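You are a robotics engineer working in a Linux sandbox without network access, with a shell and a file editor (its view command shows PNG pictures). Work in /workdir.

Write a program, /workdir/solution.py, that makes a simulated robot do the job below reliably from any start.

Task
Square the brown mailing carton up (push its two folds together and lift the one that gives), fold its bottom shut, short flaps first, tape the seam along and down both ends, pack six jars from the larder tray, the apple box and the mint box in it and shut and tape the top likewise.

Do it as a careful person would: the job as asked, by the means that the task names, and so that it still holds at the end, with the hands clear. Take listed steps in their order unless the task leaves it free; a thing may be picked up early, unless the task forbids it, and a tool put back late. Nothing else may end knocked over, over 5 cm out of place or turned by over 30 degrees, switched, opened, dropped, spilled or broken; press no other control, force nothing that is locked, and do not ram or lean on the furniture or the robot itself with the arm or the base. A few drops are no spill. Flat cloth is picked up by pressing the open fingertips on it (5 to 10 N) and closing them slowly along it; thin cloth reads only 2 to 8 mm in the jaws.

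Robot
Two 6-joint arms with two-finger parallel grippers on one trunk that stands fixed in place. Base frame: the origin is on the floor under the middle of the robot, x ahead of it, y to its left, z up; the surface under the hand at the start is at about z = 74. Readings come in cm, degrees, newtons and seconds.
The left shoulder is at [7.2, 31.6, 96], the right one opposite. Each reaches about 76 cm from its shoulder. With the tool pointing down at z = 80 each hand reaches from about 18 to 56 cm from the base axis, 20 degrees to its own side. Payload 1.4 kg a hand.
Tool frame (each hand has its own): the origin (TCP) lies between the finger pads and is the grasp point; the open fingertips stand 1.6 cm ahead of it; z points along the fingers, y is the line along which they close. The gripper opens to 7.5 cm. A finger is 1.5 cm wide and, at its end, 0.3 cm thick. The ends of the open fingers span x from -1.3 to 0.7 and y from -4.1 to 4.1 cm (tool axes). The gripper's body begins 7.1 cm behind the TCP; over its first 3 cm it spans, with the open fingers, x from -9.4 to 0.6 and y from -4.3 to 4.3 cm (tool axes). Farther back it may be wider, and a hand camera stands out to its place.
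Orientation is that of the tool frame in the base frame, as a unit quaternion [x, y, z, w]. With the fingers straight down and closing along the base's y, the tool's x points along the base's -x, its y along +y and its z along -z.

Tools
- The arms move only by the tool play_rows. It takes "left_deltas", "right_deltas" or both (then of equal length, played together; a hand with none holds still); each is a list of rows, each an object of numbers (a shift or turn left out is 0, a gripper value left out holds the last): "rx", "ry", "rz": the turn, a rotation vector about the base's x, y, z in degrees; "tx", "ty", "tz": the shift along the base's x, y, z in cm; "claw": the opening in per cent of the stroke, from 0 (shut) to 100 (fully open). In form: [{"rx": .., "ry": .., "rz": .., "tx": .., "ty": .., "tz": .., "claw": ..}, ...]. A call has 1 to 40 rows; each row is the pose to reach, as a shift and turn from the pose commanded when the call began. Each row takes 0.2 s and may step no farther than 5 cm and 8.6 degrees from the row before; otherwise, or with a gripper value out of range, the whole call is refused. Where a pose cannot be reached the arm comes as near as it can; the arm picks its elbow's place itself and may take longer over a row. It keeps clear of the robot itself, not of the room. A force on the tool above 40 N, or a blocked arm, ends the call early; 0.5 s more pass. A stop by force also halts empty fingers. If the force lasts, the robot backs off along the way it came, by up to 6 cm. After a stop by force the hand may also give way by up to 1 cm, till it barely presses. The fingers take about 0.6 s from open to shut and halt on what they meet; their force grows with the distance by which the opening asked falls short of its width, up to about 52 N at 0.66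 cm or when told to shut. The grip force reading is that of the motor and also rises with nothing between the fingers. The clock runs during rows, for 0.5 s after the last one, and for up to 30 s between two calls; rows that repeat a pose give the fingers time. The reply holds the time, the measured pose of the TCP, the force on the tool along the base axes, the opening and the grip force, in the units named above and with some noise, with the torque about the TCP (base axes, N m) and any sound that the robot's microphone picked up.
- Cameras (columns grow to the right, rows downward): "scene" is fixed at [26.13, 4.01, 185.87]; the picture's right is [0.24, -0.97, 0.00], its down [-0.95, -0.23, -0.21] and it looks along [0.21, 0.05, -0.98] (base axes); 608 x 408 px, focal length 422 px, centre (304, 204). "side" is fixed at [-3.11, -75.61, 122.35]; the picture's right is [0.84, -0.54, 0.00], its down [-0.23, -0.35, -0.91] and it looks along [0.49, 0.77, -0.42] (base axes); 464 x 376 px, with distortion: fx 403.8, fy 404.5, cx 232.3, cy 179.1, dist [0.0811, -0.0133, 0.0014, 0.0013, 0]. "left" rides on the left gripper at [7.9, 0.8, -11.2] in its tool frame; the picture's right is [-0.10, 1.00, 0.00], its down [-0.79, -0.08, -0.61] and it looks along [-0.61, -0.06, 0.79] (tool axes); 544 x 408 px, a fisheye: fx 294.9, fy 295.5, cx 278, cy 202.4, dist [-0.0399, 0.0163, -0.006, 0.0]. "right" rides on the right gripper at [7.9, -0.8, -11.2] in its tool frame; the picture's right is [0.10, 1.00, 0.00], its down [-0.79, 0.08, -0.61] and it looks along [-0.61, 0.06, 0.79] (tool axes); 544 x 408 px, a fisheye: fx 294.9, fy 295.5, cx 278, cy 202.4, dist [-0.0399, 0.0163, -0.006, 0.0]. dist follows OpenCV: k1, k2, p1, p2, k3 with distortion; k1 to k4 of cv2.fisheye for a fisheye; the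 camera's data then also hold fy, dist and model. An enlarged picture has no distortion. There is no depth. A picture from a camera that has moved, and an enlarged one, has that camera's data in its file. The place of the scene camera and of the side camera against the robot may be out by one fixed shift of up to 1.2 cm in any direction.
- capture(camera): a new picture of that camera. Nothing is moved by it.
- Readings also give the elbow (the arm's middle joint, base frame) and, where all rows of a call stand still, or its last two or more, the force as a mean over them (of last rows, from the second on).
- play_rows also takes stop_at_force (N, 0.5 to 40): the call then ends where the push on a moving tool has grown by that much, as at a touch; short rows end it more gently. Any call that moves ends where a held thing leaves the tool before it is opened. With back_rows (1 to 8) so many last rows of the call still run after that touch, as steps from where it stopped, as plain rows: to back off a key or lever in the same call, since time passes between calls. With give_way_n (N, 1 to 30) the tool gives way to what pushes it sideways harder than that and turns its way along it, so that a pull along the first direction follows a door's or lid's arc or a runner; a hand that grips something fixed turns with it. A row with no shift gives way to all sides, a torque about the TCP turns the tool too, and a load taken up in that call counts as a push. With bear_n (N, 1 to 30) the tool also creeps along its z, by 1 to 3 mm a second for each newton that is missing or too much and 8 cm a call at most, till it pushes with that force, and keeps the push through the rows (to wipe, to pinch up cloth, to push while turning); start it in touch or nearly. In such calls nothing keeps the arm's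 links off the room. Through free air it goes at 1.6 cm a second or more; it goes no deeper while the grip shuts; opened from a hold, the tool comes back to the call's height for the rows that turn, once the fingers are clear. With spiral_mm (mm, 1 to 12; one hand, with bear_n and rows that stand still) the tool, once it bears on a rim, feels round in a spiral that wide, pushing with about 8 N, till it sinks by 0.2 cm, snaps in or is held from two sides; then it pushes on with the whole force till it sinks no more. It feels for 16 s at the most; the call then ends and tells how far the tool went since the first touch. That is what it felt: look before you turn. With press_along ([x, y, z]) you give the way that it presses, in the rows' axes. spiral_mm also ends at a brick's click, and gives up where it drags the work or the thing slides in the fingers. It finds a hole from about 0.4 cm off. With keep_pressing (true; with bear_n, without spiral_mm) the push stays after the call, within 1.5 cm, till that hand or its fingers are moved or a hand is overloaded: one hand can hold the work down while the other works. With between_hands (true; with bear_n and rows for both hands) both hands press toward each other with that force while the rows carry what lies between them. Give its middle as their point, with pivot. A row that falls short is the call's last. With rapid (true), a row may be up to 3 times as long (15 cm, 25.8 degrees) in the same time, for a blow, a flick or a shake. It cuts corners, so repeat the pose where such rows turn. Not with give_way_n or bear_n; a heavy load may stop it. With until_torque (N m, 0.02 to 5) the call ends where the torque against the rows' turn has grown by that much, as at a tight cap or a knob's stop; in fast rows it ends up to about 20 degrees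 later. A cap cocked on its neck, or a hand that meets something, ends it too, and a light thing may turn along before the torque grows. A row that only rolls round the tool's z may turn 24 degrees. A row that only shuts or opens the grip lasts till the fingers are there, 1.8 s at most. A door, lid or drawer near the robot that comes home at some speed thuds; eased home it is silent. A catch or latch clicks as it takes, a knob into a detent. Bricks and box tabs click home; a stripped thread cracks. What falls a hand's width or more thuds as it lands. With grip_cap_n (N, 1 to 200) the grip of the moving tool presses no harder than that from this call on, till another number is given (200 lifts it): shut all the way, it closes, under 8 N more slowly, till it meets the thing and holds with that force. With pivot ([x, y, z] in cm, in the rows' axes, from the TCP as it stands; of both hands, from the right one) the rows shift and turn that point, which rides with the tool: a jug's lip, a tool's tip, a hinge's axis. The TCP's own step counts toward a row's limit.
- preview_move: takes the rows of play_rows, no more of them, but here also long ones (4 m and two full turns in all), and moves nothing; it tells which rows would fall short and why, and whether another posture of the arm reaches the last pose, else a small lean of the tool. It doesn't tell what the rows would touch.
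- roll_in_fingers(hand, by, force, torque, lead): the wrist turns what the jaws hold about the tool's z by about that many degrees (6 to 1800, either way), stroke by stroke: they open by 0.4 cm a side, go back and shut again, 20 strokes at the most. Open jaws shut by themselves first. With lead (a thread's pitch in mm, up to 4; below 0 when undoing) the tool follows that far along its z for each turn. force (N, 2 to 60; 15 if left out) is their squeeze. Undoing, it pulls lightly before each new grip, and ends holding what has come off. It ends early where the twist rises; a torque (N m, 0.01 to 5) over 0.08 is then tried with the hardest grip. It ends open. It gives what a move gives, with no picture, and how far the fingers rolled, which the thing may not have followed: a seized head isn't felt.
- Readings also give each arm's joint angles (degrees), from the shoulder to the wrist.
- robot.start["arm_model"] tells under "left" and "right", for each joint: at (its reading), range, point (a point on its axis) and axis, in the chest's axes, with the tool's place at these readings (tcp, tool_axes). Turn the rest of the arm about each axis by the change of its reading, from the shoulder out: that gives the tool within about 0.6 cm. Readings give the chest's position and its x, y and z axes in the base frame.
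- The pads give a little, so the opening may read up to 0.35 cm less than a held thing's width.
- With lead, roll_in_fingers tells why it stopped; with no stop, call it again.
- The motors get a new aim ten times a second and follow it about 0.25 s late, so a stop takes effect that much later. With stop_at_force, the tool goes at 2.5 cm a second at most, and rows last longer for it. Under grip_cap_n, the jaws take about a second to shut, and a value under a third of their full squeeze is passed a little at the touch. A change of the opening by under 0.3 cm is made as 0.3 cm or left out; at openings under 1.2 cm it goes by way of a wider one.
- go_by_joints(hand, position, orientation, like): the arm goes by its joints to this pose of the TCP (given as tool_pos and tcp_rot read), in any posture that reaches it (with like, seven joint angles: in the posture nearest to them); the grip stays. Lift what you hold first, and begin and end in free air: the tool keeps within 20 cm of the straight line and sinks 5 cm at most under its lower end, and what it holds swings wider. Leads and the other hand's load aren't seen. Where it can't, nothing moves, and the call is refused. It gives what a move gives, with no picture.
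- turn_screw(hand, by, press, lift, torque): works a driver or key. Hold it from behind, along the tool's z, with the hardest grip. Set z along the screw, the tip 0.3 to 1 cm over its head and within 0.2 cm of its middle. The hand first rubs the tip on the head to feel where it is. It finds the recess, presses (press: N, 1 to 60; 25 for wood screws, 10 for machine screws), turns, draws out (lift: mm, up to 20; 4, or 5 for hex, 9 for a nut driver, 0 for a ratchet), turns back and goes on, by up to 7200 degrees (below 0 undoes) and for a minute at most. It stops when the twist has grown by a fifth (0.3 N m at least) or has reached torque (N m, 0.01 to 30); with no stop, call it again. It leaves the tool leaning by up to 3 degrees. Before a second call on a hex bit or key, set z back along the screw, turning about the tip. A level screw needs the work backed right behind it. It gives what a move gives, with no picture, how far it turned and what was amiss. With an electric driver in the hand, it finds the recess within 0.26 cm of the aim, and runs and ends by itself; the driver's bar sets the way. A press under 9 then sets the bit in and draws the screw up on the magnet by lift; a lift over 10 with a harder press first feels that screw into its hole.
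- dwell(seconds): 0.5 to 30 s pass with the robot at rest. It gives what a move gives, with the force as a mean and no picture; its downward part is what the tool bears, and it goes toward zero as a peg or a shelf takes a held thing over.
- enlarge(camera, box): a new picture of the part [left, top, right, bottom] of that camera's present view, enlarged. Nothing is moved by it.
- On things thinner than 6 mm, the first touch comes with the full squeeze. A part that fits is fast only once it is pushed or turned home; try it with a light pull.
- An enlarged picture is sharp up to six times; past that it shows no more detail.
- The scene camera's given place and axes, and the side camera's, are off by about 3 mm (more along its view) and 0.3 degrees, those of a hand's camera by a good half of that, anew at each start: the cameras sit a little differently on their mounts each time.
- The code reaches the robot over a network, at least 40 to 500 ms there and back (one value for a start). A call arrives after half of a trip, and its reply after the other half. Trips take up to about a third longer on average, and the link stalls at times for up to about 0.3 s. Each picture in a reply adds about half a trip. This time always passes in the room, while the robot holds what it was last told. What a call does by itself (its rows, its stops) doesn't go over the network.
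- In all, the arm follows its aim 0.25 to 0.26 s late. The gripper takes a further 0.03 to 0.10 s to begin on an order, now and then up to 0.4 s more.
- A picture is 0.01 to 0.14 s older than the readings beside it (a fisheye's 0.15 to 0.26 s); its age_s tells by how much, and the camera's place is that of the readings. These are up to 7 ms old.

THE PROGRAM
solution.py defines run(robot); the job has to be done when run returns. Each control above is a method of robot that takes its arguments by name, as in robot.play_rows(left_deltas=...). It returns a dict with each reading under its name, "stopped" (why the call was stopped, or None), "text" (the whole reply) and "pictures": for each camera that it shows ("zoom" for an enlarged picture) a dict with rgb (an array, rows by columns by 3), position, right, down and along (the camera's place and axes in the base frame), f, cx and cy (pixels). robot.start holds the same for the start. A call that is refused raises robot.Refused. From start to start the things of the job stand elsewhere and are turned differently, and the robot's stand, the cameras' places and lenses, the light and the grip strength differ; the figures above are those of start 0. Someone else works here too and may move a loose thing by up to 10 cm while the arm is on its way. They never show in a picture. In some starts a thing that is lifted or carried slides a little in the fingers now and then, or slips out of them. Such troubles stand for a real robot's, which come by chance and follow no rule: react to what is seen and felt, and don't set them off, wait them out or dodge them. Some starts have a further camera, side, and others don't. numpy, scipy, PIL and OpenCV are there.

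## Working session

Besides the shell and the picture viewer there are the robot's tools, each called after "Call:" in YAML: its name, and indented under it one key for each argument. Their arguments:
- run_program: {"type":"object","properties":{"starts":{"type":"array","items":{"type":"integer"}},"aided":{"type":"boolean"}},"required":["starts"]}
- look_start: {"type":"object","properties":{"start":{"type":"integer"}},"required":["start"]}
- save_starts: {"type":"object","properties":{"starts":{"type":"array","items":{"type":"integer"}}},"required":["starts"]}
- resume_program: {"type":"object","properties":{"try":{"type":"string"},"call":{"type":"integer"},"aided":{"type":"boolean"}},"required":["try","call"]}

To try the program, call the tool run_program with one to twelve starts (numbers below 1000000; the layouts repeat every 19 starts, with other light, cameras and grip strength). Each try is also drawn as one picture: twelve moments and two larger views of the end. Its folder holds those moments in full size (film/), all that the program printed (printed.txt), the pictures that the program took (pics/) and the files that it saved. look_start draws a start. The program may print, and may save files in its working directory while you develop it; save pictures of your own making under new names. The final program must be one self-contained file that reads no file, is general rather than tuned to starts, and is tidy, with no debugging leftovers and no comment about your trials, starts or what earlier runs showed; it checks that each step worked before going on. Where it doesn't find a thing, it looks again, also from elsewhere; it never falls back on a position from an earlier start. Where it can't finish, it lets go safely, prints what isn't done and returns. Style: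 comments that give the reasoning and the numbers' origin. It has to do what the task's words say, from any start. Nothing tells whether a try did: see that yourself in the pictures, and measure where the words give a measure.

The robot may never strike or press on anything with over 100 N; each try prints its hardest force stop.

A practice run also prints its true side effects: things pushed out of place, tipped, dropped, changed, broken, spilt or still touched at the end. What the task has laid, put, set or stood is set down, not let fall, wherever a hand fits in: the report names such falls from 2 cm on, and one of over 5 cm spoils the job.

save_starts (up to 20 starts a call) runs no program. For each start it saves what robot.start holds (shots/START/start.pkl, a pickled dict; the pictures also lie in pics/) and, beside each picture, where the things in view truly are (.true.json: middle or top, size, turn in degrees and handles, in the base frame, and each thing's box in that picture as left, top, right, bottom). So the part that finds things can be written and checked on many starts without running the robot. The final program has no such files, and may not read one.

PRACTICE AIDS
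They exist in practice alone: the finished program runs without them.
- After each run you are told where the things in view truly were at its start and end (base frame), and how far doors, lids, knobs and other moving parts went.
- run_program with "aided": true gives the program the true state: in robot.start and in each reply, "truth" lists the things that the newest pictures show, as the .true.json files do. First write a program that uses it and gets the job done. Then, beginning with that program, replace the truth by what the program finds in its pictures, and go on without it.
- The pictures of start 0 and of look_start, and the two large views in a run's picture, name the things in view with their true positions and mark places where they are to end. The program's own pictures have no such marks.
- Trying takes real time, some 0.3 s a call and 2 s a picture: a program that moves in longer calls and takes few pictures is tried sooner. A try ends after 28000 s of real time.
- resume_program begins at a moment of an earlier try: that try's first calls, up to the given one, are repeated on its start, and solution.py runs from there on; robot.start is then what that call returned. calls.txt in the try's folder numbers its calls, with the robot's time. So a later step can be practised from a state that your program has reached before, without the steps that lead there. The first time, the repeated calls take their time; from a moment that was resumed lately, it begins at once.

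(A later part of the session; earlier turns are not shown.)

View /workdir/runs/103_start272/film.png

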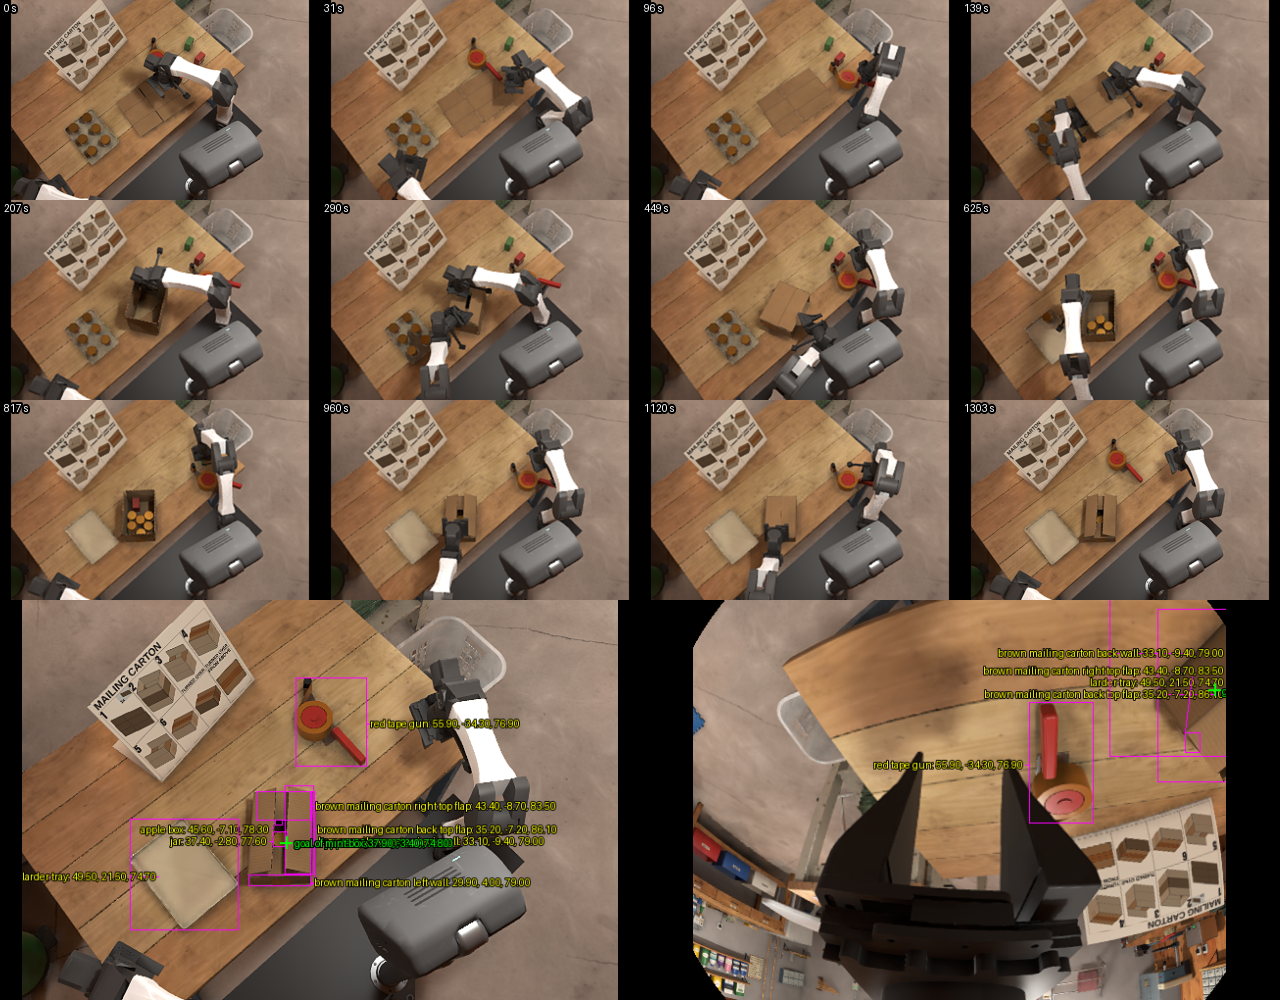

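View /workdir/runs/103_start277/film.png

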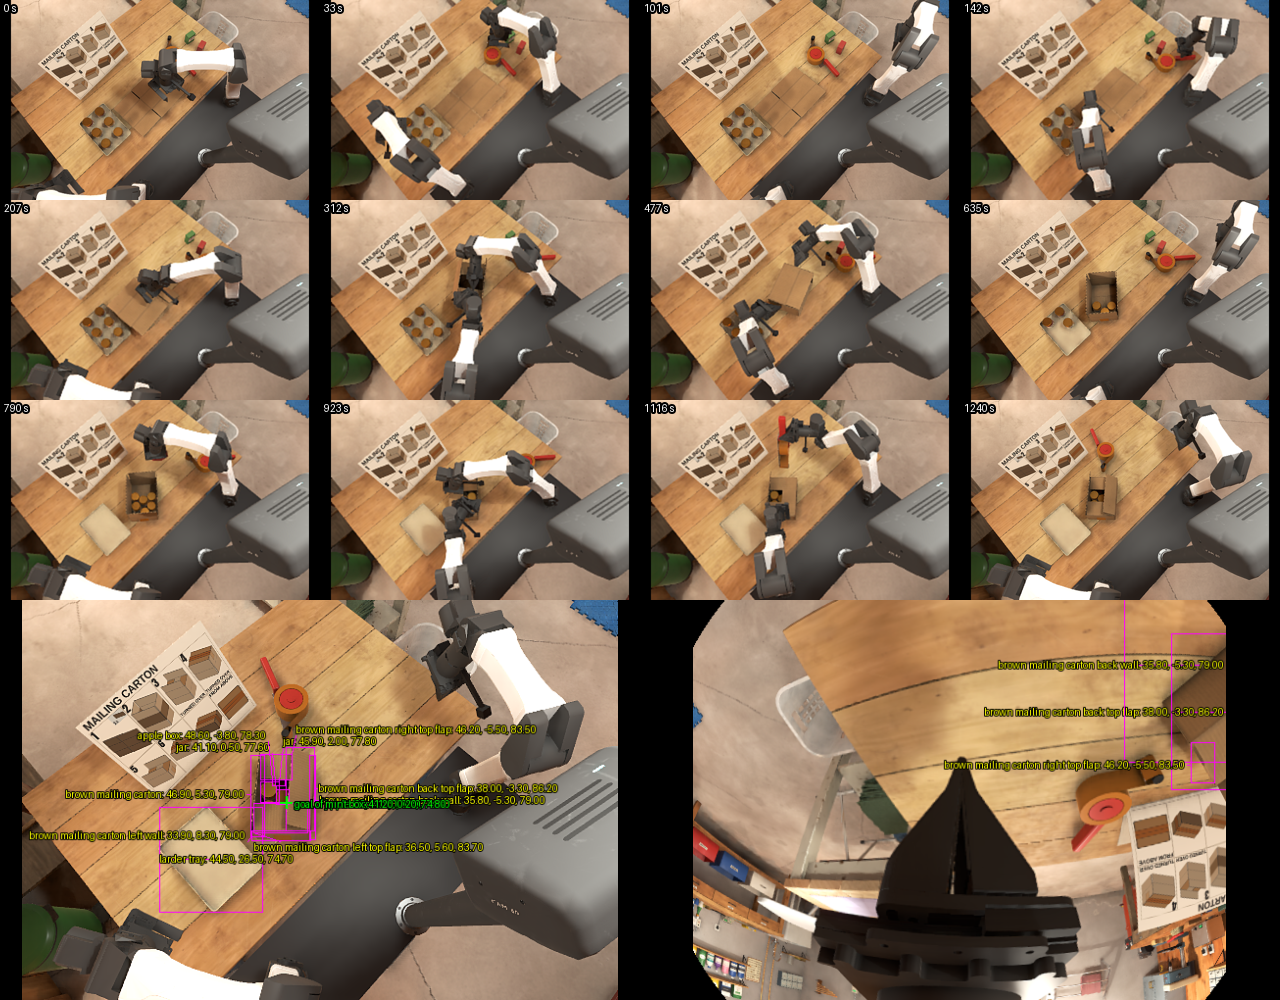

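```bash
cd /workdir && sed -n 1,340p src/i_job.py
```

```text
# ------------------------------------------------------------------- the job

class Job(Bench):
    def __init__(self, robot):
        Bench.__init__(self, robot)
        self.packed = {}      # each packed thing's pose in the carton's frame
        self.parking = None
        # Should the present step be broken off: other ways in which the carton may then be, and the flap that was in work.
        self.maybe, self.in_work = [], []

    # ---- planning

    def plan(self):
        """Chooses where the carton is squared, taped and packed, and where the gun waits meanwhile."""
        gun = self.things["tape gun"]
        gone = ("carton", "bench", gun.name)
        squaring, bottom, laying, top = squaring_work(), sealing_work(ON_FLAPS), laying_work(), sealing_work(ON_BOTTOM)

        def sealing_place(work, height, near):
            def margins(frame):
                if height == ON_BOTTOM:     # the packed carton has to leave the gun's own place free
                    yield gun.distance(placed(frame, work.shapes[0]))
                yield from self.margins(work.at(frame), gone)
                yield self.corner_hold(frame, height, gone)[1]
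            return best(places(np.arange(34, 49), np.arange(-14, 9), range(110, 139, 4), near), margins)

        self.standing, a = sealing_place(bottom, ON_FLAPS, place(42, -7, 126))
        self.upright, b = sealing_place(top, ON_BOTTOM, place(40, -2, 122))

        def lane_margins(flat):
            yield from self.margins(squaring.at(flat), gone)
            yield self.slant_for(tube(flat, 90), self.standing, gone)[1]

        def spot_margins(spot):
            yield from self.margins(laying.at(spot), gone)
            yield self.slant_for(laid_down(spot), self.upright, gone)[1]

        self.lane, c = best(places(np.arange(40, 53, 1.5), np.arange(-24, 9, 1.5), range(-15, 16, 5), self.flat), lane_margins)
        self.spot, d = best(places(np.arange(38, 53, 2), np.arange(-14, 5, 2), range(100, 126, 5), place(42, -6, 115)), spot_margins)
        works = [squaring.at(self.lane), bottom.at(self.standing), laying.at(self.spot), top.at(self.upright)]
        balls = np.vstack([b for w in works for b in w.shapes[:2] + [arm_and_hand(*hold) for hold in w.holds]])
        taken = Balls(balls[balls[:, 2] - balls[:, 3] < TABLE + 9])
        grip, _ = self.handiest("right", gun, gun.grips())

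        def parking_margins(pose):
            yield self.support(pose(np.array([HUB, ROLLER, (-1, 0, 0)]))) - 1
            for g in (TAPE_GRIP, grip):
                yield from self.reach("right", gun, g, pose)
            yield from self.margins(Work([], [gun.shape(pose)], []), ("bench", gun.name))
            yield taken.distance(gun.shape(pose))

        self.parking, e = best(places(np.arange(16, 55, 2), np.arange(-66, -10, 2), range(-180, 180, 10),
                                      place(35, -46, 60, TABLE + GUN_Z)), parking_margins)
        self.note("margins", a, b, c, d, e)
        if min(a, b, c, d, e) < -0.5:
            raise Failed("there is no room on the bench to work in")

    def slant_for(self, carton, goal, ignore=("carton", "bench")):
        """The slant at which the left hand can best raise the carton, and its margin."""
        return best(SLANTS, lambda s: self.margins(raising_work(carton, goal, s), ignore))

    def corner_hold(self, frame, height, ignore=("carton", "bench")):
        """The left hand's hold that keeps farthest from the gun on its way round the near end, and its margin."""
        guns = [frame @ gun_at(height, *s) for s in ((8, 1.2, 25), *ROUND_CORNER, (12.55, -5, 50), (12.55, -5, 36))]
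        swept = Balls(np.vstack([b for g in guns for b in (
            placed(g, Gun.balls), placed(g @ TAPE_GRIP, hand_shape(2.2)), arm_shape("right", g @ TAPE_GRIP))]))

        def margins(hold):
            yield swept.distance(arm_shape("left", hold)) - 1.8     # the handle's end sways by that much
            yield swept.distance(placed(hold, hand_shape(0.0))) - 0.5
            yield from self.margins(Work([("left", hold, 0)], [], []), ignore)

        return best([frame @ hold for hold in corner_holds(height)], margins)

    # ---- keeping track of the carton

    def see_carton(self, others=(), flaps=(), skews=()):
        """Fits the carton, or one of the other ways in which it may be, to a new picture; tells how far it has moved."""
        rig, before = self.rig, self.carton

        def look(guesses, half, reach, turn, share=0.05):
            view = rig.close_up(guesses[0].middle, half)
            edges = EdgeMap(view, silhouette(view, np.vstack([arm.shape(arm.at) for arm in rig.arms.values()]), 0.5))
            fits = [fit_carton(edges, guess, reach, turn, flaps, skews) for guess in guesses]
            # A lying carton's outline finds up to 6 cm more of edge on a standing one than that does itself.
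            fit = max(fits, key=lambda f: f.score + 6 * (f is fits[0]))
            self.note("fit", view, fit)
            # Where it is expected, little has to show: seen from straight above, an open carton is hardly more than its rim.
            least = np.interp(min(change(fit.carton.pose, guess.pose) for guess in [before, *others]), [1, 4], [0.01, share])
            return fit.carton if fit.share > least else None

        if any(arm.push.any() for arm in rig.arms.values()):
            found = look([before], 24, 4, 12.5) or before      # with a hand pressing on it, it cannot have gone far
        else:
            found = look([before, *others], 24, 12, 25) or look([before, *others], 40, 24, 90, 0.09)
            if found is not None and np.linalg.norm(found.middle - before.middle) > 5:
                found = look([found], 24, 4, 12.5, 0.035)
        if found is None:
            raise Failed("cannot make out the carton")
        self.things["carton"] = found
        for name, pose in self.packed.items():
            self.things[name].pose = self.carton.pose @ pose
        return change(before.pose, found.pose)

    def hover(self, claw, **poses):
        """Brings the hands to poses in the carton's frame, following the carton if it is moved meanwhile."""
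        for _ in range(4):
            for side, pose in poses.items():
                self.rig.travel(side, self.carton.pose @ pose, claw[side] if isinstance(claw, dict) else claw)
            if self.see_carton() < 2:
                return
        raise Failed("the carton does not keep still")

    def slide(self, goal, holds, slack=1.0, press=3, above=3):
        """Drags the carton to where the goal is, under shut fingertips whose holds on its top are given in its frame."""
        rig, up = self.rig, self.carton.pose.R[2]

        def off():
            return max(np.linalg.norm(self.carton.middle - goal.middle) / 1.3, self.carton.pose.gap(goal.pose)[1] / 3.5) / slack

        for arm in rig.arms.values():
            arm.contact = TIP
        for _ in range(4):
            if off() < 1:
                return
            self.hover(0, **{s: hold.shifted(above * up) for s, hold in holds.items()})
            before = self.carton
            rig.move(**{s: before.pose @ hold.shifted(0.8 * up) for s, hold in holds.items()}, step=1)
            rise = rig.feel({s: before.pose @ hold for s, hold in holds.items()})
            start, end = ({s: c.pose @ hold.shifted(rise.get(s, -0.5) * up) for s, hold in holds.items()} for c in (before, goal))
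            # The joints' friction takes 2.5 N a hand, and the carton's half of what presses on it.
            pull = {s: (2.5 + press / 2) * unit(end[s].p - start[s].p) * min(1, start[s].gap(end[s])[0] / 2) for s in SIDES}
            rig.move(**start, push=-press * EZ, rows=2)
            rig.move(**end, push={s: pull[s] - press * EZ for s in SIDES}, step=1.2, turn=3)
            rig.move(**end, push=-press * EZ)
            rig.move(**{s: p.shifted((above + 1) * EZ) for s, p in end.items()}, push=0)
            self.things["carton"] = goal
            self.see_carton([before])
        if off() > 2.3:
            raise Failed("the carton cannot be slid to its place")

    # ---- squaring

    @property
    def flat(self):
        """The frame of the carton as it lies flat, or lay before its walls were raised."""
        return self.carton.pose @ tube(Pose(), 90 + self.carton.skew).pose.inv()

    def on_flat(self, **poses):
        """From the flat carton's frame to that of the carton."""
        return {side: self.carton.pose.inv() @ self.flat @ pose for side, pose in poses.items()}

    def raise_walls(self):
        """Pushes the folds together and lifts the right one, whose short wall lies underneath and so can swing up.
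        Tells by how much the right hand felt the bench to be higher than thought."""
        rig, left, right, begin = self.rig, self.rig.left, self.rig.right, 90 + self.carton.skew
        rise = dict(left=0, right=0)

        def hands(angle, apart=0.0, up=0.0):
            return dict(left=self.flat @ left_stop(apart, rise["left"] + up), right=self.flat @ right_lift(angle, apart, rise["right"] + up))

        def press(angle, force, **how):
            poses = hands(angle)
            way = unit(poses["left"](LEFT_STOP) - poses["right"](RIGHT_LIFT))
            rig.move(**poses, push=dict(left=-force * way, right=force * way), rows=3, **how)
            return np.linalg.norm(left.at(LEFT_STOP) - right.at(RIGHT_LIFT))

        for force in (13, 18, 24):
            if begin < 12:
                self.slide(tube(self.lane, begin), self.on_flat(left=drag("left"), right=drag("right")))
            left.contact, right.contact = LEFT_STOP, RIGHT_LIFT
            self.hover(dict(left=0, right=100), **self.on_flat(left=left_stop(1.2, 3.5), right=right_lift(begin, 1.2, 3.5)))
            rig.move(**hands(begin, 1.2, 0.6), step=1.5)
            if begin >= 12:
                break
            touch = hands(FLAT, 1.2)
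            rise.update(rig.feel(dict(left=touch["left"], right=touch["right"].shifted(-0.75 * EZ))))
            rig.move(**hands(FLAT, 1.2), push=0)
            rig.move(**hands(FLAT), step=0.4)
            span = press(FLAT, 6, step=0.5, hold=1)
            press(10, 6, step=0.5)
            press(10, force, step=0.5, hold=1)
            press(16, force - 2, step=0.8)
            # At 28 degrees the folds are 1.1 cm nearer to each other; a carton that only tilts keeps its length.
            shrunk = span - press(28, force - 5, step=0.8)
            self.note("shrunk", rise, span, shrunk)
            if shrunk > 0.6:
                break
            press(FLAT, 3, step=0.8)
            rig.move(**hands(FLAT, 1.2), push=0)
            rig.move(**hands(FLAT, 1.2, 3.5))
            rise.update(left=0, right=0)
            self.see_carton()
        else:
            raise Failed("the carton's folds do not give")
        for angle, force in ((max(begin, 38), 6), (max(begin, 50), 4), (max(begin, 70), 3), (90, 2)):
            press(angle, force, step=0.8)
        self.things["carton"] = tube(self.flat, 90)
        self.see_carton()
        return rise["right"]

    def square(self):
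        for _ in range(3):
            if self.carton.skew > -15:
                return
            self.set_creases()
        if self.carton.skew <= -15:
            raise Failed("the carton does not stay square")

    def set_creases(self):
        rig = self.rig
        self.maybe = [tube(self.lane, angle) for angle in (FLAT, 45, 90)]
        rise = self.raise_walls()

        # The creases spring back by some 43 degrees, so the walls are folded that far past square and held a while.
        def astride(angle, **how):
            return self.flat @ right_straddle(angle, **how).shifted(rise * EZ)

        axes = self.flat.R
        rig.move(right=[astride(90, lean=29, drop=1.0), astride(92)], step=0.8, turn=4)
        rig.move(right=astride(92), push=axes @ vec(0, 2, -7), rows=3)
        rig.move(left=rig.left.aim.shifted(axes @ vec(0, 3, 3)), push=0)
        rig.travel("left", READY["left"])
        rig.move(right=[astride(a) for a in np.arange(96, 133, 4)], push=axes @ vec(0, 1, -6), step=1)
        rig.call("dwell", seconds=8)
        rig.move(right=[astride(115)] + [astride(a).shifted(axes @ vec(0, -1, 1)) for a in (100, 85)], push=0, step=0.8)
        rig.move(right=rig.right.aim.shifted(axes @ vec(-3, -4, 4)))
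        rig.travel("right", READY["right"])
        self.see_carton(self.maybe[:2], skews=LYING_SKEWS)

    def stand(self, goal):
        """Takes the lying carton by the upper one of the flaps that face the robot and stands it up, these flaps on top.
        A standing one is moved by the same flap."""
        rig, arm, height = self.rig, self.rig.left, self.carton.height

        def there():
            return not self.carton.lying and change(self.carton.pose, goal) < 5

        if there():
            return
        self.square()
        arm.contact = TIP
        slant, _ = self.slant_for(self.carton, goal)
        hold = flap_hold(height, slant, 18 * self.carton.lying)
        self.hover(100, left=hold.shifted(-5 * hold.R[:, 2]))
        before, grip = self.carton, self.carton.pose @ hold
        path = raising(before, goal, slant)
        self.maybe = [before, before.changed(goal), before.changed(tip_at(
            vec(*goal.p[:2], TABLE + HALF_WIDE + CARD / 2), goal.R @ rot(EX, -90), vec(0, 0, height - DEEP / 2)))]
        rig.move(left=grip, step=1.5)
        rig.move(left=grip, claw=0, hold=4, grip_cap_n=20)
        if not 0.1 < arm.gap < 1:
            raise Failed("cannot get hold of the carton's flap")
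        arm.carry(jaws=arm.gap)
        rig.move(left=path, step=1.5, turn=5)
        end = goal @ flap_hold(height, slant, 0)
        rig.move(left=end, step=0.5, turn=3)
        arm.carry()
        self.things["carton"] = before.changed(goal)
        rig.move(left=end, claw=50, hold=2, grip_cap_n=200)
        rig.move(left=end.shifted(-5 * end.R[:, 2]))
        rig.travel("left", READY["left"])
        self.see_carton(self.maybe[::2], skews=STANDING_SKEWS if height == ON_FLAPS else ())
        if not there():
            raise Failed("the carton does not stand where it should")

    # ---- folding

    def spread_long(self):
        """A long flap that leans in by 3 degrees bars the short ones; bent outward by 20, it springs back to upright."""
        poses = spreading(self.carton.height)
        self.hover(0, right=poses[0].shifted(4 * EZ))
        self.rig.move(right=[self.carton.pose @ p for p in poses + [poses[0].shifted(4 * EZ)]], step=2)

    def fold_short(self, flap):
        """Folds a short flap past level, after which it rests at about 60 degrees."""
        rig, arm, height, out = self.rig, self.rig.right, self.carton.height, FACING[flap]
        for attempt in range(4):
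            begin = max(self.carton.angles[flap], 0)
            if begin > 40:
                return
            if attempt:
                self.spread_long()
            arm.contact, self.in_work = vec(-2, 0, 0), [flap]
            back = [short_fold(flap, height, begin).shifted(2.5 * EZ)]
            self.hover(0, right=back[0])
            frame = self.carton.pose
            rig.move(right=frame @ short_fold(flap, height, begin).shifted(0.6 * EZ))
            rows = [(frame @ short_fold(flap, height, a), 0,
                     -frame.R @ (np.interp(a, [0, 30, 90], [1.5, 3.2, 4]) * EZ + np.interp(a, [0, 30, 90], [0.5, 0.9, 0]) * out))
                    for a in np.linspace(begin, 105, 19)]
            rig.play(dict(right=rows[:8]))
            self.note("short", flap, arm.at.p[2] - arm.aim.p[2])
            if arm.at.p[2] - arm.aim.p[2] < 1.5:      # a flap that has stayed upright holds the hand 2 cm too high by now
                rig.play(dict(right=rows[8:] + rows[-1:] * 8))
                back = [short_fold(flap, height, a) for a in (85, 65)] + [short_fold(flap, height, 60).shifted(4.5 * EZ)]
                self.carton.angles[flap] = 60
            rig.move(right=[frame @ p for p in back], push=0, step=1.5)
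            self.see_carton(flaps=[flap])
        if self.carton.angles[flap] <= 40:
            raise Failed("a short flap does not fold")

    def fork_rows(self, flap, angles):
        """The left hand's rows for a long flap. The jaws only follow changes of 0.3 cm or more."""
        rows, gap = [], STROKE * self.rig.left.claw / 100
        for angle in angles:
            pose, wanted = fork(flap, self.carton.height, angle)
            rows.append((self.carton.pose @ pose, claw_for(gap), -np.interp(angle, [10, 25, 50, 65], [6, 5.1, 5.1, 6]) * EZ))
            gap = wanted if abs(wanted - gap) > 0.33 else gap
        return rows + [(rows[-1][0], claw_for(gap), rows[-1][2])] * 2

    def start_long(self, flap):
        """Sets the left hand astride a long flap and folds it a little over half way."""
        rig, arm, height = self.rig, self.rig.left, self.carton.height
        self.in_work = [flap]
        wide, opening = fork(flap, height, 0, 4.5 - fork(flap, height, 0)[1])
        self.hover(claw_for(opening), left=wide.shifted(5.6 * EZ))
        rig.move(left=self.carton.pose @ wide.shifted(0.7 * EZ), step=1.2)
        pose, opening = fork(flap, height, 0)
        outer = np.sign(FACING[flap] @ pose.R[:, 1])
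        arm.contact = vec(0.5, 1.5 * outer, 0)
        rig.move(left=self.carton.pose @ pose, claw=claw_for(opening), push=-4 * EZ, rows=3, hold=1)
        arm.contact = vec(0.5, outer, 0.5)
        rig.play(dict(left=self.fork_rows(flap, np.linspace(0, 52, 12))))
        self.carton.angles[flap] = 52
        self.see_carton(flaps=[flap])
        if self.carton.angles[flap] < 25:
            raise Failed("a long flap does not fold")

    def fold_first(self):
        """A long flap jams on a short one that is not level, so the right hand bars both till the first lies over them."""
        rig, height = self.rig, self.carton.height
        rig.right.contact = vec(-5, 0, -1.55)
        rig.move(right=self.carton.pose @ bar(height, 5.5), claw=0)
        rig.move(right=self.carton.pose @ bar(height, -0.5), push=-5 * EZ, step=0.8)
        self.carton.angles[:2] = 95, 95
        self.start_long(FIRST)
        rises = (-0.5, -0.5, 0.5, 3, 5.5, 6, 6, 6, 6, 6, 6)
```

```bash
cd /workdir && sed -n 340,660p src/i_job.py
```

```text
        rises = (-0.5, -0.5, 0.5, 3, 5.5, 6, 6, 6, 6, 6, 6)
        rig.play(dict(left=self.fork_rows(FIRST, (52, 55, 57, 58, 62, 68, 75, 82, 90)),
                      right=[(self.carton.pose @ bar(height, r), 0, -5 * EZ * (r < 0)) for r in rises]))

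    def fold(self):
        """Shuts the four flaps, the short ones first, and leaves the left hand holding the long ones down."""
        rig, left, right, height = self.rig, self.rig.left, self.rig.right, self.carton.height
        if min(self.carton.angles[FIRST:]) > 36:
            return self.press_long()
        above_pin = Pose((-3, 0, height + 8), down(-90, 24))
        if self.carton.angles[FIRST] > 36:
            self.start_long(FIRST)
            rig.play(dict(left=self.fork_rows(FIRST, np.linspace(52, 90, 9))))
            rig.travel("right", self.carton.pose @ above_pin, 0)
        else:
            if height == ON_BOTTOM:     # the hands have brushed the flaps while packing
                self.spread_long()
            else:
                self.stand(self.standing)
            self.fold_short(FAR)
            self.fold_short(NEAR)
            self.hover(0, right=bar(height, 5.5))
            self.fold_first()
            rig.move(right=self.carton.pose @ above_pin)
        self.carton.angles[:3] = 90, 90, 90
        self.see_carton()

        # Pinning that flap with 14 N also holds the carton against the push on the second.
        right.contact = TIP_EDGE
        rig.move(right=self.carton.pose @ pin(height).shifted(1.5 * EZ), step=2)
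        rig.move(right=self.carton.pose @ pin(height), push=-3 * EZ, step=0.5)
        rig.move(right=right.aim, push=-14 * EZ, rows=3)
        self.check_level(right, "first")
        rig.move(left=left.aim.shifted(self.carton.pose.R @ vec(1, 0, 2.5)), push=0, step=1)
        rig.move(left=left.aim.shifted(self.carton.pose.R @ vec(9, 0, 4)))
        self.start_long(SECOND)
        rig.play(dict(left=self.fork_rows(SECOND, np.linspace(52, 90, 9))))
        left.contact = TIP_EDGE
        rig.move(left=left.aim, push=-20 * EZ, rows=3)
        rig.move(right=self.carton.pose @ pin(height).shifted(4 * EZ), push=0, step=1.2)
        self.carton.angles[SECOND] = 90
        right.contact = TIP
        self.check_level(left, "second")
        if self.astray:
            raise Failed("the carton has left its place")

    @property
    def station(self):
        return self.standing if self.carton.height == ON_FLAPS else self.upright

    @property
    def astray(self):
        """Folding shifts the carton by up to 3 cm; from 5 on, the arms would meet in taping it."""
        return change(self.carton.pose, self.station) > 4.5

    def check_level(self, arm, which):
        """A hand that presses a flap shut has to end on the lid; one that stays behind has a fingertip caught in the seam."""
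        miss = arm.at(arm.contact) - arm.aim(arm.contact)
        self.note("level", which, miss[2], miss @ self.carton.pose.R[:, 1])
        if miss[2] > 1.5 or arm is self.rig.left and abs(miss @ self.carton.pose.R[:, 1]) > 1.5:
            raise Failed("the %s long flap does not shut" % which)

    def press_long(self):
        """Both long flaps, which rest about half shut, are pressed level by the left hand's two fingertips."""
        rig, height = self.rig, self.carton.height
        if self.astray:
            # A flap takes 5 N to hold down there, and the packed carton weighs 11 N.
            holds = {s: lid_drag(s, height, 3) for s in SIDES}
            self.slide(self.carton.changed(self.station), holds, 1.6, 8 if height == ON_FLAPS else 13, 6)
            rig.travel("right", READY["right"])
        pose, gap = fork(SECOND, height, 90, 1.5)
        rig.left.contact = TIP_EDGE
        self.hover(claw_for(gap), left=pose.shifted(7.5 * EZ))
        rig.move(left=self.carton.pose @ pose, push=-7 * EZ, step=0.8)
        rig.move(left=rig.left.aim, push=-20 * EZ, rows=3)
        self.carton.angles = [90] * 4
        self.check_level(rig.left, "second")

    # ---- taping

    def fetch_gun(self, gun):
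        """Brings the gun to the carton's far end, hanging as it should."""
        for _ in range(3):
            if self.take("right", gun, [TAPE_GRIP]) is None:
                raise Failed("the tape gun is out of reach")
            self.hover(0, right=gun_at(self.carton.height, *gun_start(self.carton.height)) @ TAPE_GRIP)
            if gun_sits_right(self.rig.look("right"), self.rig.right.at @ TAPE_GRIP.inv()):
                return
            self.put("right", self.parking)
        raise Failed("the tape gun keeps sliding in the fingers")

    def lay_strip(self):
        """One strip, with the left hand on the shut flaps and the gun in the right."""
        rig = self.rig
        strip = Strip(rig, self.carton)
        whole = strip.begin()
        if whole:
            # The tape now holds the flaps; the left hand makes way and holds the carton by its corner. The roller's 6 N
            # on the near end would swing the empty carton round that corner unless it bears about three times as much.
            corner, _ = self.corner_hold(self.carton.pose, self.carton.height)
            rig.move(left=rig.left.aim.shifted(2.5 * EZ), push=0, step=1)
            rig.move(left=corner.shifted(2 * EZ), claw=0)
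            rig.move(left=corner, step=0.7)
            rig.move(left=corner, push=-20 * EZ, rows=3)
            whole = strip.end()
        self.note("strip", whole, strip.harder)
        self.carton.taped = whole
        strip.let_up()
        rig.move(left=rig.left.aim.shifted(2.5 * EZ), push=0, step=1)
        rig.move(left=rig.left.aim.shifted(4 * EZ - 3 * rig.left.aim.R[:, 2]), step=1.5)
        rig.travel("left", READY["left"])
        strip.leave()
        rig.right.contact = rig.left.contact = TIP

    def tape(self):
        gun = self.things["tape gun"]
        if not self.carton.taped:
            if not self.rig.left.push.any():
                if self.astray or self.handiest("right", gun, [TAPE_GRIP])[1] < 0.8:
                    self.bring(gun, self.parking)
                self.fold()
            self.fetch_gun(gun)
            self.lay_strip()
            self.put("right", self.parking)
        self.bring(gun, self.parking)
        self.see_carton([self.carton.released()])
        if not self.carton.taped:
            raise Failed("the tape does not hold the flaps from end to end")

    # ---- turning over

    def lay_down(self):
        """A fingertip on each end wall, to one side of the carton's weight: lifted, it swings onto its side by itself."""
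        rig = self.rig
        # Where it was taped, the right hand cannot get round its far end.
        self.slide(self.carton.changed(self.spot @ BEFORE_PINCH), {s: lid_drag(s) for s in SIDES}, 2.2)
        for side in SIDES:
            rig.arms[side].contact = PINCH_TIPS[side]
        self.hover(0, **{s: beside_pinch(s, Pose(PINCH)) for s in SIDES})
        self.maybe = [self.carton, laid_down(self.spot), Carton(self.spot @ Pose((0, -10, 0)), ON_BOTTOM)]

        def hands(*axes, apart=0.0):
            return {s: [pinch(s, axis, apart) for axis in axes] for s in SIDES}

        def squeeze(axis):
            return {s: -7 * hand_sign(s) * axis.R[:, 0] for s in SIDES}

        first = self.carton.pose @ Pose(PINCH)
        rig.move(**hands(first, apart=1.5))
        rig.move(**hands(first), step=0.6)
        rig.move(**hands(first), push=squeeze(first), rows=4, hold=1)
        rig.move(**hands(first.shifted((PINCH_CLEAR - PINCH[2]) * EZ)), step=1)
        # If it hangs short of level, the flaps' edge lands first: the hands go forward as they sink, so that it need not slide.
        high, *sinking, last = (self.spot @ Pose((0, y, z)) for y, z in ((3, PINCH_CLEAR), (3, 15.5), (-1, 12.8), (0, PINCH_LYING - 0.2)))
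        rig.move(**hands(high), push=squeeze(high), step=1.2, turn=3, hold=3)
        rig.move(**hands(*sinking, last), step=0.8)
        rig.move(**hands(last, apart=0.3), push=0, rows=3)
        rig.move(**hands(last, apart=2))
        rig.move(**{s: beside_pinch(s, last) for s in SIDES})
        self.things["carton"] = laid_down(self.spot)
        for side in SIDES:
            rig.arms[side].contact = TIP
            rig.travel(side, READY[side])
        self.see_carton(self.maybe[::2])

    def turn_over(self):
        if self.carton.height == ON_FLAPS:
            self.lay_down()
        if self.carton.height == ON_FLAPS:
            raise Failed("the carton does not turn over")
        self.stand(self.upright)

    # ---- packing

    def pack(self, side, names, slot):
        """Packs one of the named things: one that has been begun with, else the nearest that is handy."""
        rig, arm = self.rig, self.rig.arms[side]
        choice = sorted((self.things[n] for n in names if n not in self.packed), key=lambda t: (t.home is None, t.centre[0]))
        thing, tall = choice[0], choice[0].tall
        grips = [top_grip(yaw, slot.lean) for yaw in (sorted(range(-180, 180, 15), key=abs) if isinstance(thing, Jar) else (0, 180))]
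        if thing.home is None:
            thing = next((t for t in choice if self.handiest(side, t, grips)[1] > 0.8), thing)
        self.make_way(side)
        grip = self.fetch(side, thing, grips)
        hold = slot_pose(slot, tall) @ top_grip(0, slot.lean)
        self.see_carton()
        # The way in: half way to the middle and 1.5 cm over the flaps' edges, tilted if the arm needs it; then over its place.
        over = self.carton.pose @ hold.shifted(vec(-slot.x / 2, -slot.y / 2, ON_BOTTOM + HINGE_TO_EDGE + 1.5 - FLOOR))
        entry = eased(side, over, over(0, 0, tall))
        rig.travel(side, entry)
        # Should it land on a rim, it is tried a little to the middle, to the empty end, and to either side.
        for shift in ((0, 0), -0.6 * unit((slot.x, slot.y)), (-0.7, 0), (-0.3, 0.7), (-0.3, -0.7), (0.6, 0)):
            frame = self.carton.pose
            way_down = frame @ hold.shifted(vec(slot.dx + shift[0], slot.dy + shift[1], 0))
            above = way_down.shifted(7.8 * EZ)
            above = eased(side, above, above(0, 0, tall), 3)
            rig.move(**{side: above}, step=2, turn=5, hold=1)
            if arm.adrift:
                arm.catch_up()
            if self.lower(side, way_down):
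                break
            self.note("blocked", frame.inv()(arm.at.p) - hold.p)
            rig.move(**{side: arm.aim.shifted(1.5 * EZ)})
            self.see_carton()
        else:
            raise Failed("the %s does not go into the carton" % thing.name)
        hold = frame @ hold
        rig.move(**{side: Pose((*hold.p[:2], arm.aim.p[2]), hold.R)}, step=0.7)
        self.let_go(side, hold @ grip.inv(), 0.5)
        rig.move(**{side: [above, entry]}, step=2.5)
        self.check_packed(side, thing)
        self.packed[thing.name] = frame.inv() @ thing.pose

    def check_packed(self, side, thing):
        """It was felt to go down to the floor. Glare or a flap may hide it now, and deep shade on card has the lids' colour,
        so it is amiss only if it is seen lying at the same place from the hand and, with the hand away, from above."""
        def seen(view):
            return self.search(thing, view, thing.centre, 5) or self.search(thing, view, thing.centre, 7, True) or thing.pose

        found = seen(self.rig.look(side))
        if found.R[2, 2] < 0.5:
            self.clear_view(READY)
            again = seen(self.rig.close_up(thing.centre, 26))
            found = again if np.linalg.norm(again(thing.middle) - found(thing.middle)) < JAR_RADIUS else thing.pose
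        self.note("packed", thing.name, found.p - thing.pose.p, found.R[2, 2])
        thing.pose = found
        if thing.rest is not thing.rests[0]:
            raise Failed("the %s has fallen over in the carton" % thing.name)

    def close_top(self):
        for name in self.packed:
            del self.things[name]
        self.packed = {}
        self.fold()

    def return_gun(self):
        gun = self.things["tape gun"]
        self.bring(gun, gun.home)
        self.clear_view(READY)
        self.refind(gun)
        if change(gun.pose, gun.home) > 3.5:
            raise Failed("the tape gun is not back in its place")

    # ---- the whole

    def steps(self):
        jars = ["jar %d" % k for k in range(1, 7)]
        return [("look the bench over", self.survey), ("find room to work in", self.plan),
                ("move the tape gun aside", lambda: self.bring(self.things["tape gun"], self.parking)),
                ("square the carton up", self.square), ("stand it bottom up", lambda: self.stand(self.standing)),
                ("fold the bottom shut", self.fold), ("tape the bottom", self.tape), ("turn the carton over", self.turn_over),
                *[("pack jar %d" % (k + 1), functools.partial(self.pack, "left", jars, SLOTS[k])) for k in range(6)],
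                *[("pack the " + name, functools.partial(self.pack, "right", [name], slot)) for name, slot in zip(BOXES, SLOTS[6:])],
                ("fold the top shut", self.close_top), ("tape the top", self.tape), ("put the tape gun back", self.return_gun)]

    def recover(self):
        """Takes both hands clear and looks how things stand."""
        if self.parking and not self.carton.taped and max(self.carton.angles) > 60:
            # The flaps spring back, unless the beginning of a strip holds them.
            self.maybe, self.things["carton"] = [self.carton] * (min(self.carton.angles) == 90), self.carton.released()
        for side in reversed(SIDES):
            self.withdraw(side)
        if self.parking is None:
            return
        stiff = self.carton.taped or self.carton.height == ON_BOTTOM
        self.see_carton(self.maybe, self.in_work, () if stiff else LYING_SKEWS if self.carton.lying else STANDING_SKEWS)
        gun = self.things["tape gun"]
        if gun.fallen:
            for box in self.loose(Box):     # it may have hit them as it fell
                box.fallen = True
            self.refind(gun)
        for thing in self.loose():
            # What cannot be found now may lie hidden by the gun; it is looked for again when it is needed.
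            with contextlib.suppress(Failed):
                if thing.fallen:
                    self.refind(thing)
        self.right_gun(gun)

    def persist(self, step, tries=7):
        """Does a step. Each one starts from how things stand, so after a mishap it is simply begun again."""
        for attempt in range(tries):
            try:
                if attempt:
                    self.recover()
                step()
                self.maybe, self.in_work = [], []
                return
            except Failed as mishap:
                self.note("MISHAP", mishap)
                if attempt == tries - 1:
                    raise

    def give_up(self):
        """Lets go of everything, and puts the gun back if that can still be done."""
            self.persist(self.recover, 1)
        gun = self.things.get("tape gun")
        if gun and gun.home:
                self.persist(self.return_gun, 2)
        for side in SIDES:
                self.withdraw(side)


def run(robot):
    job = Job(robot)
    steps = job.steps()
    for k, (name, step) in enumerate(steps):
        try:
            job.persist(step)
        except Exception as reason:     # whatever it was, the hands have to come clear
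            job.give_up()
            print("Not done: %s (%s)." % (", ".join(name for name, _ in steps[k:]), reason))
            return
    print("Done: the carton is packed and taped.")
```

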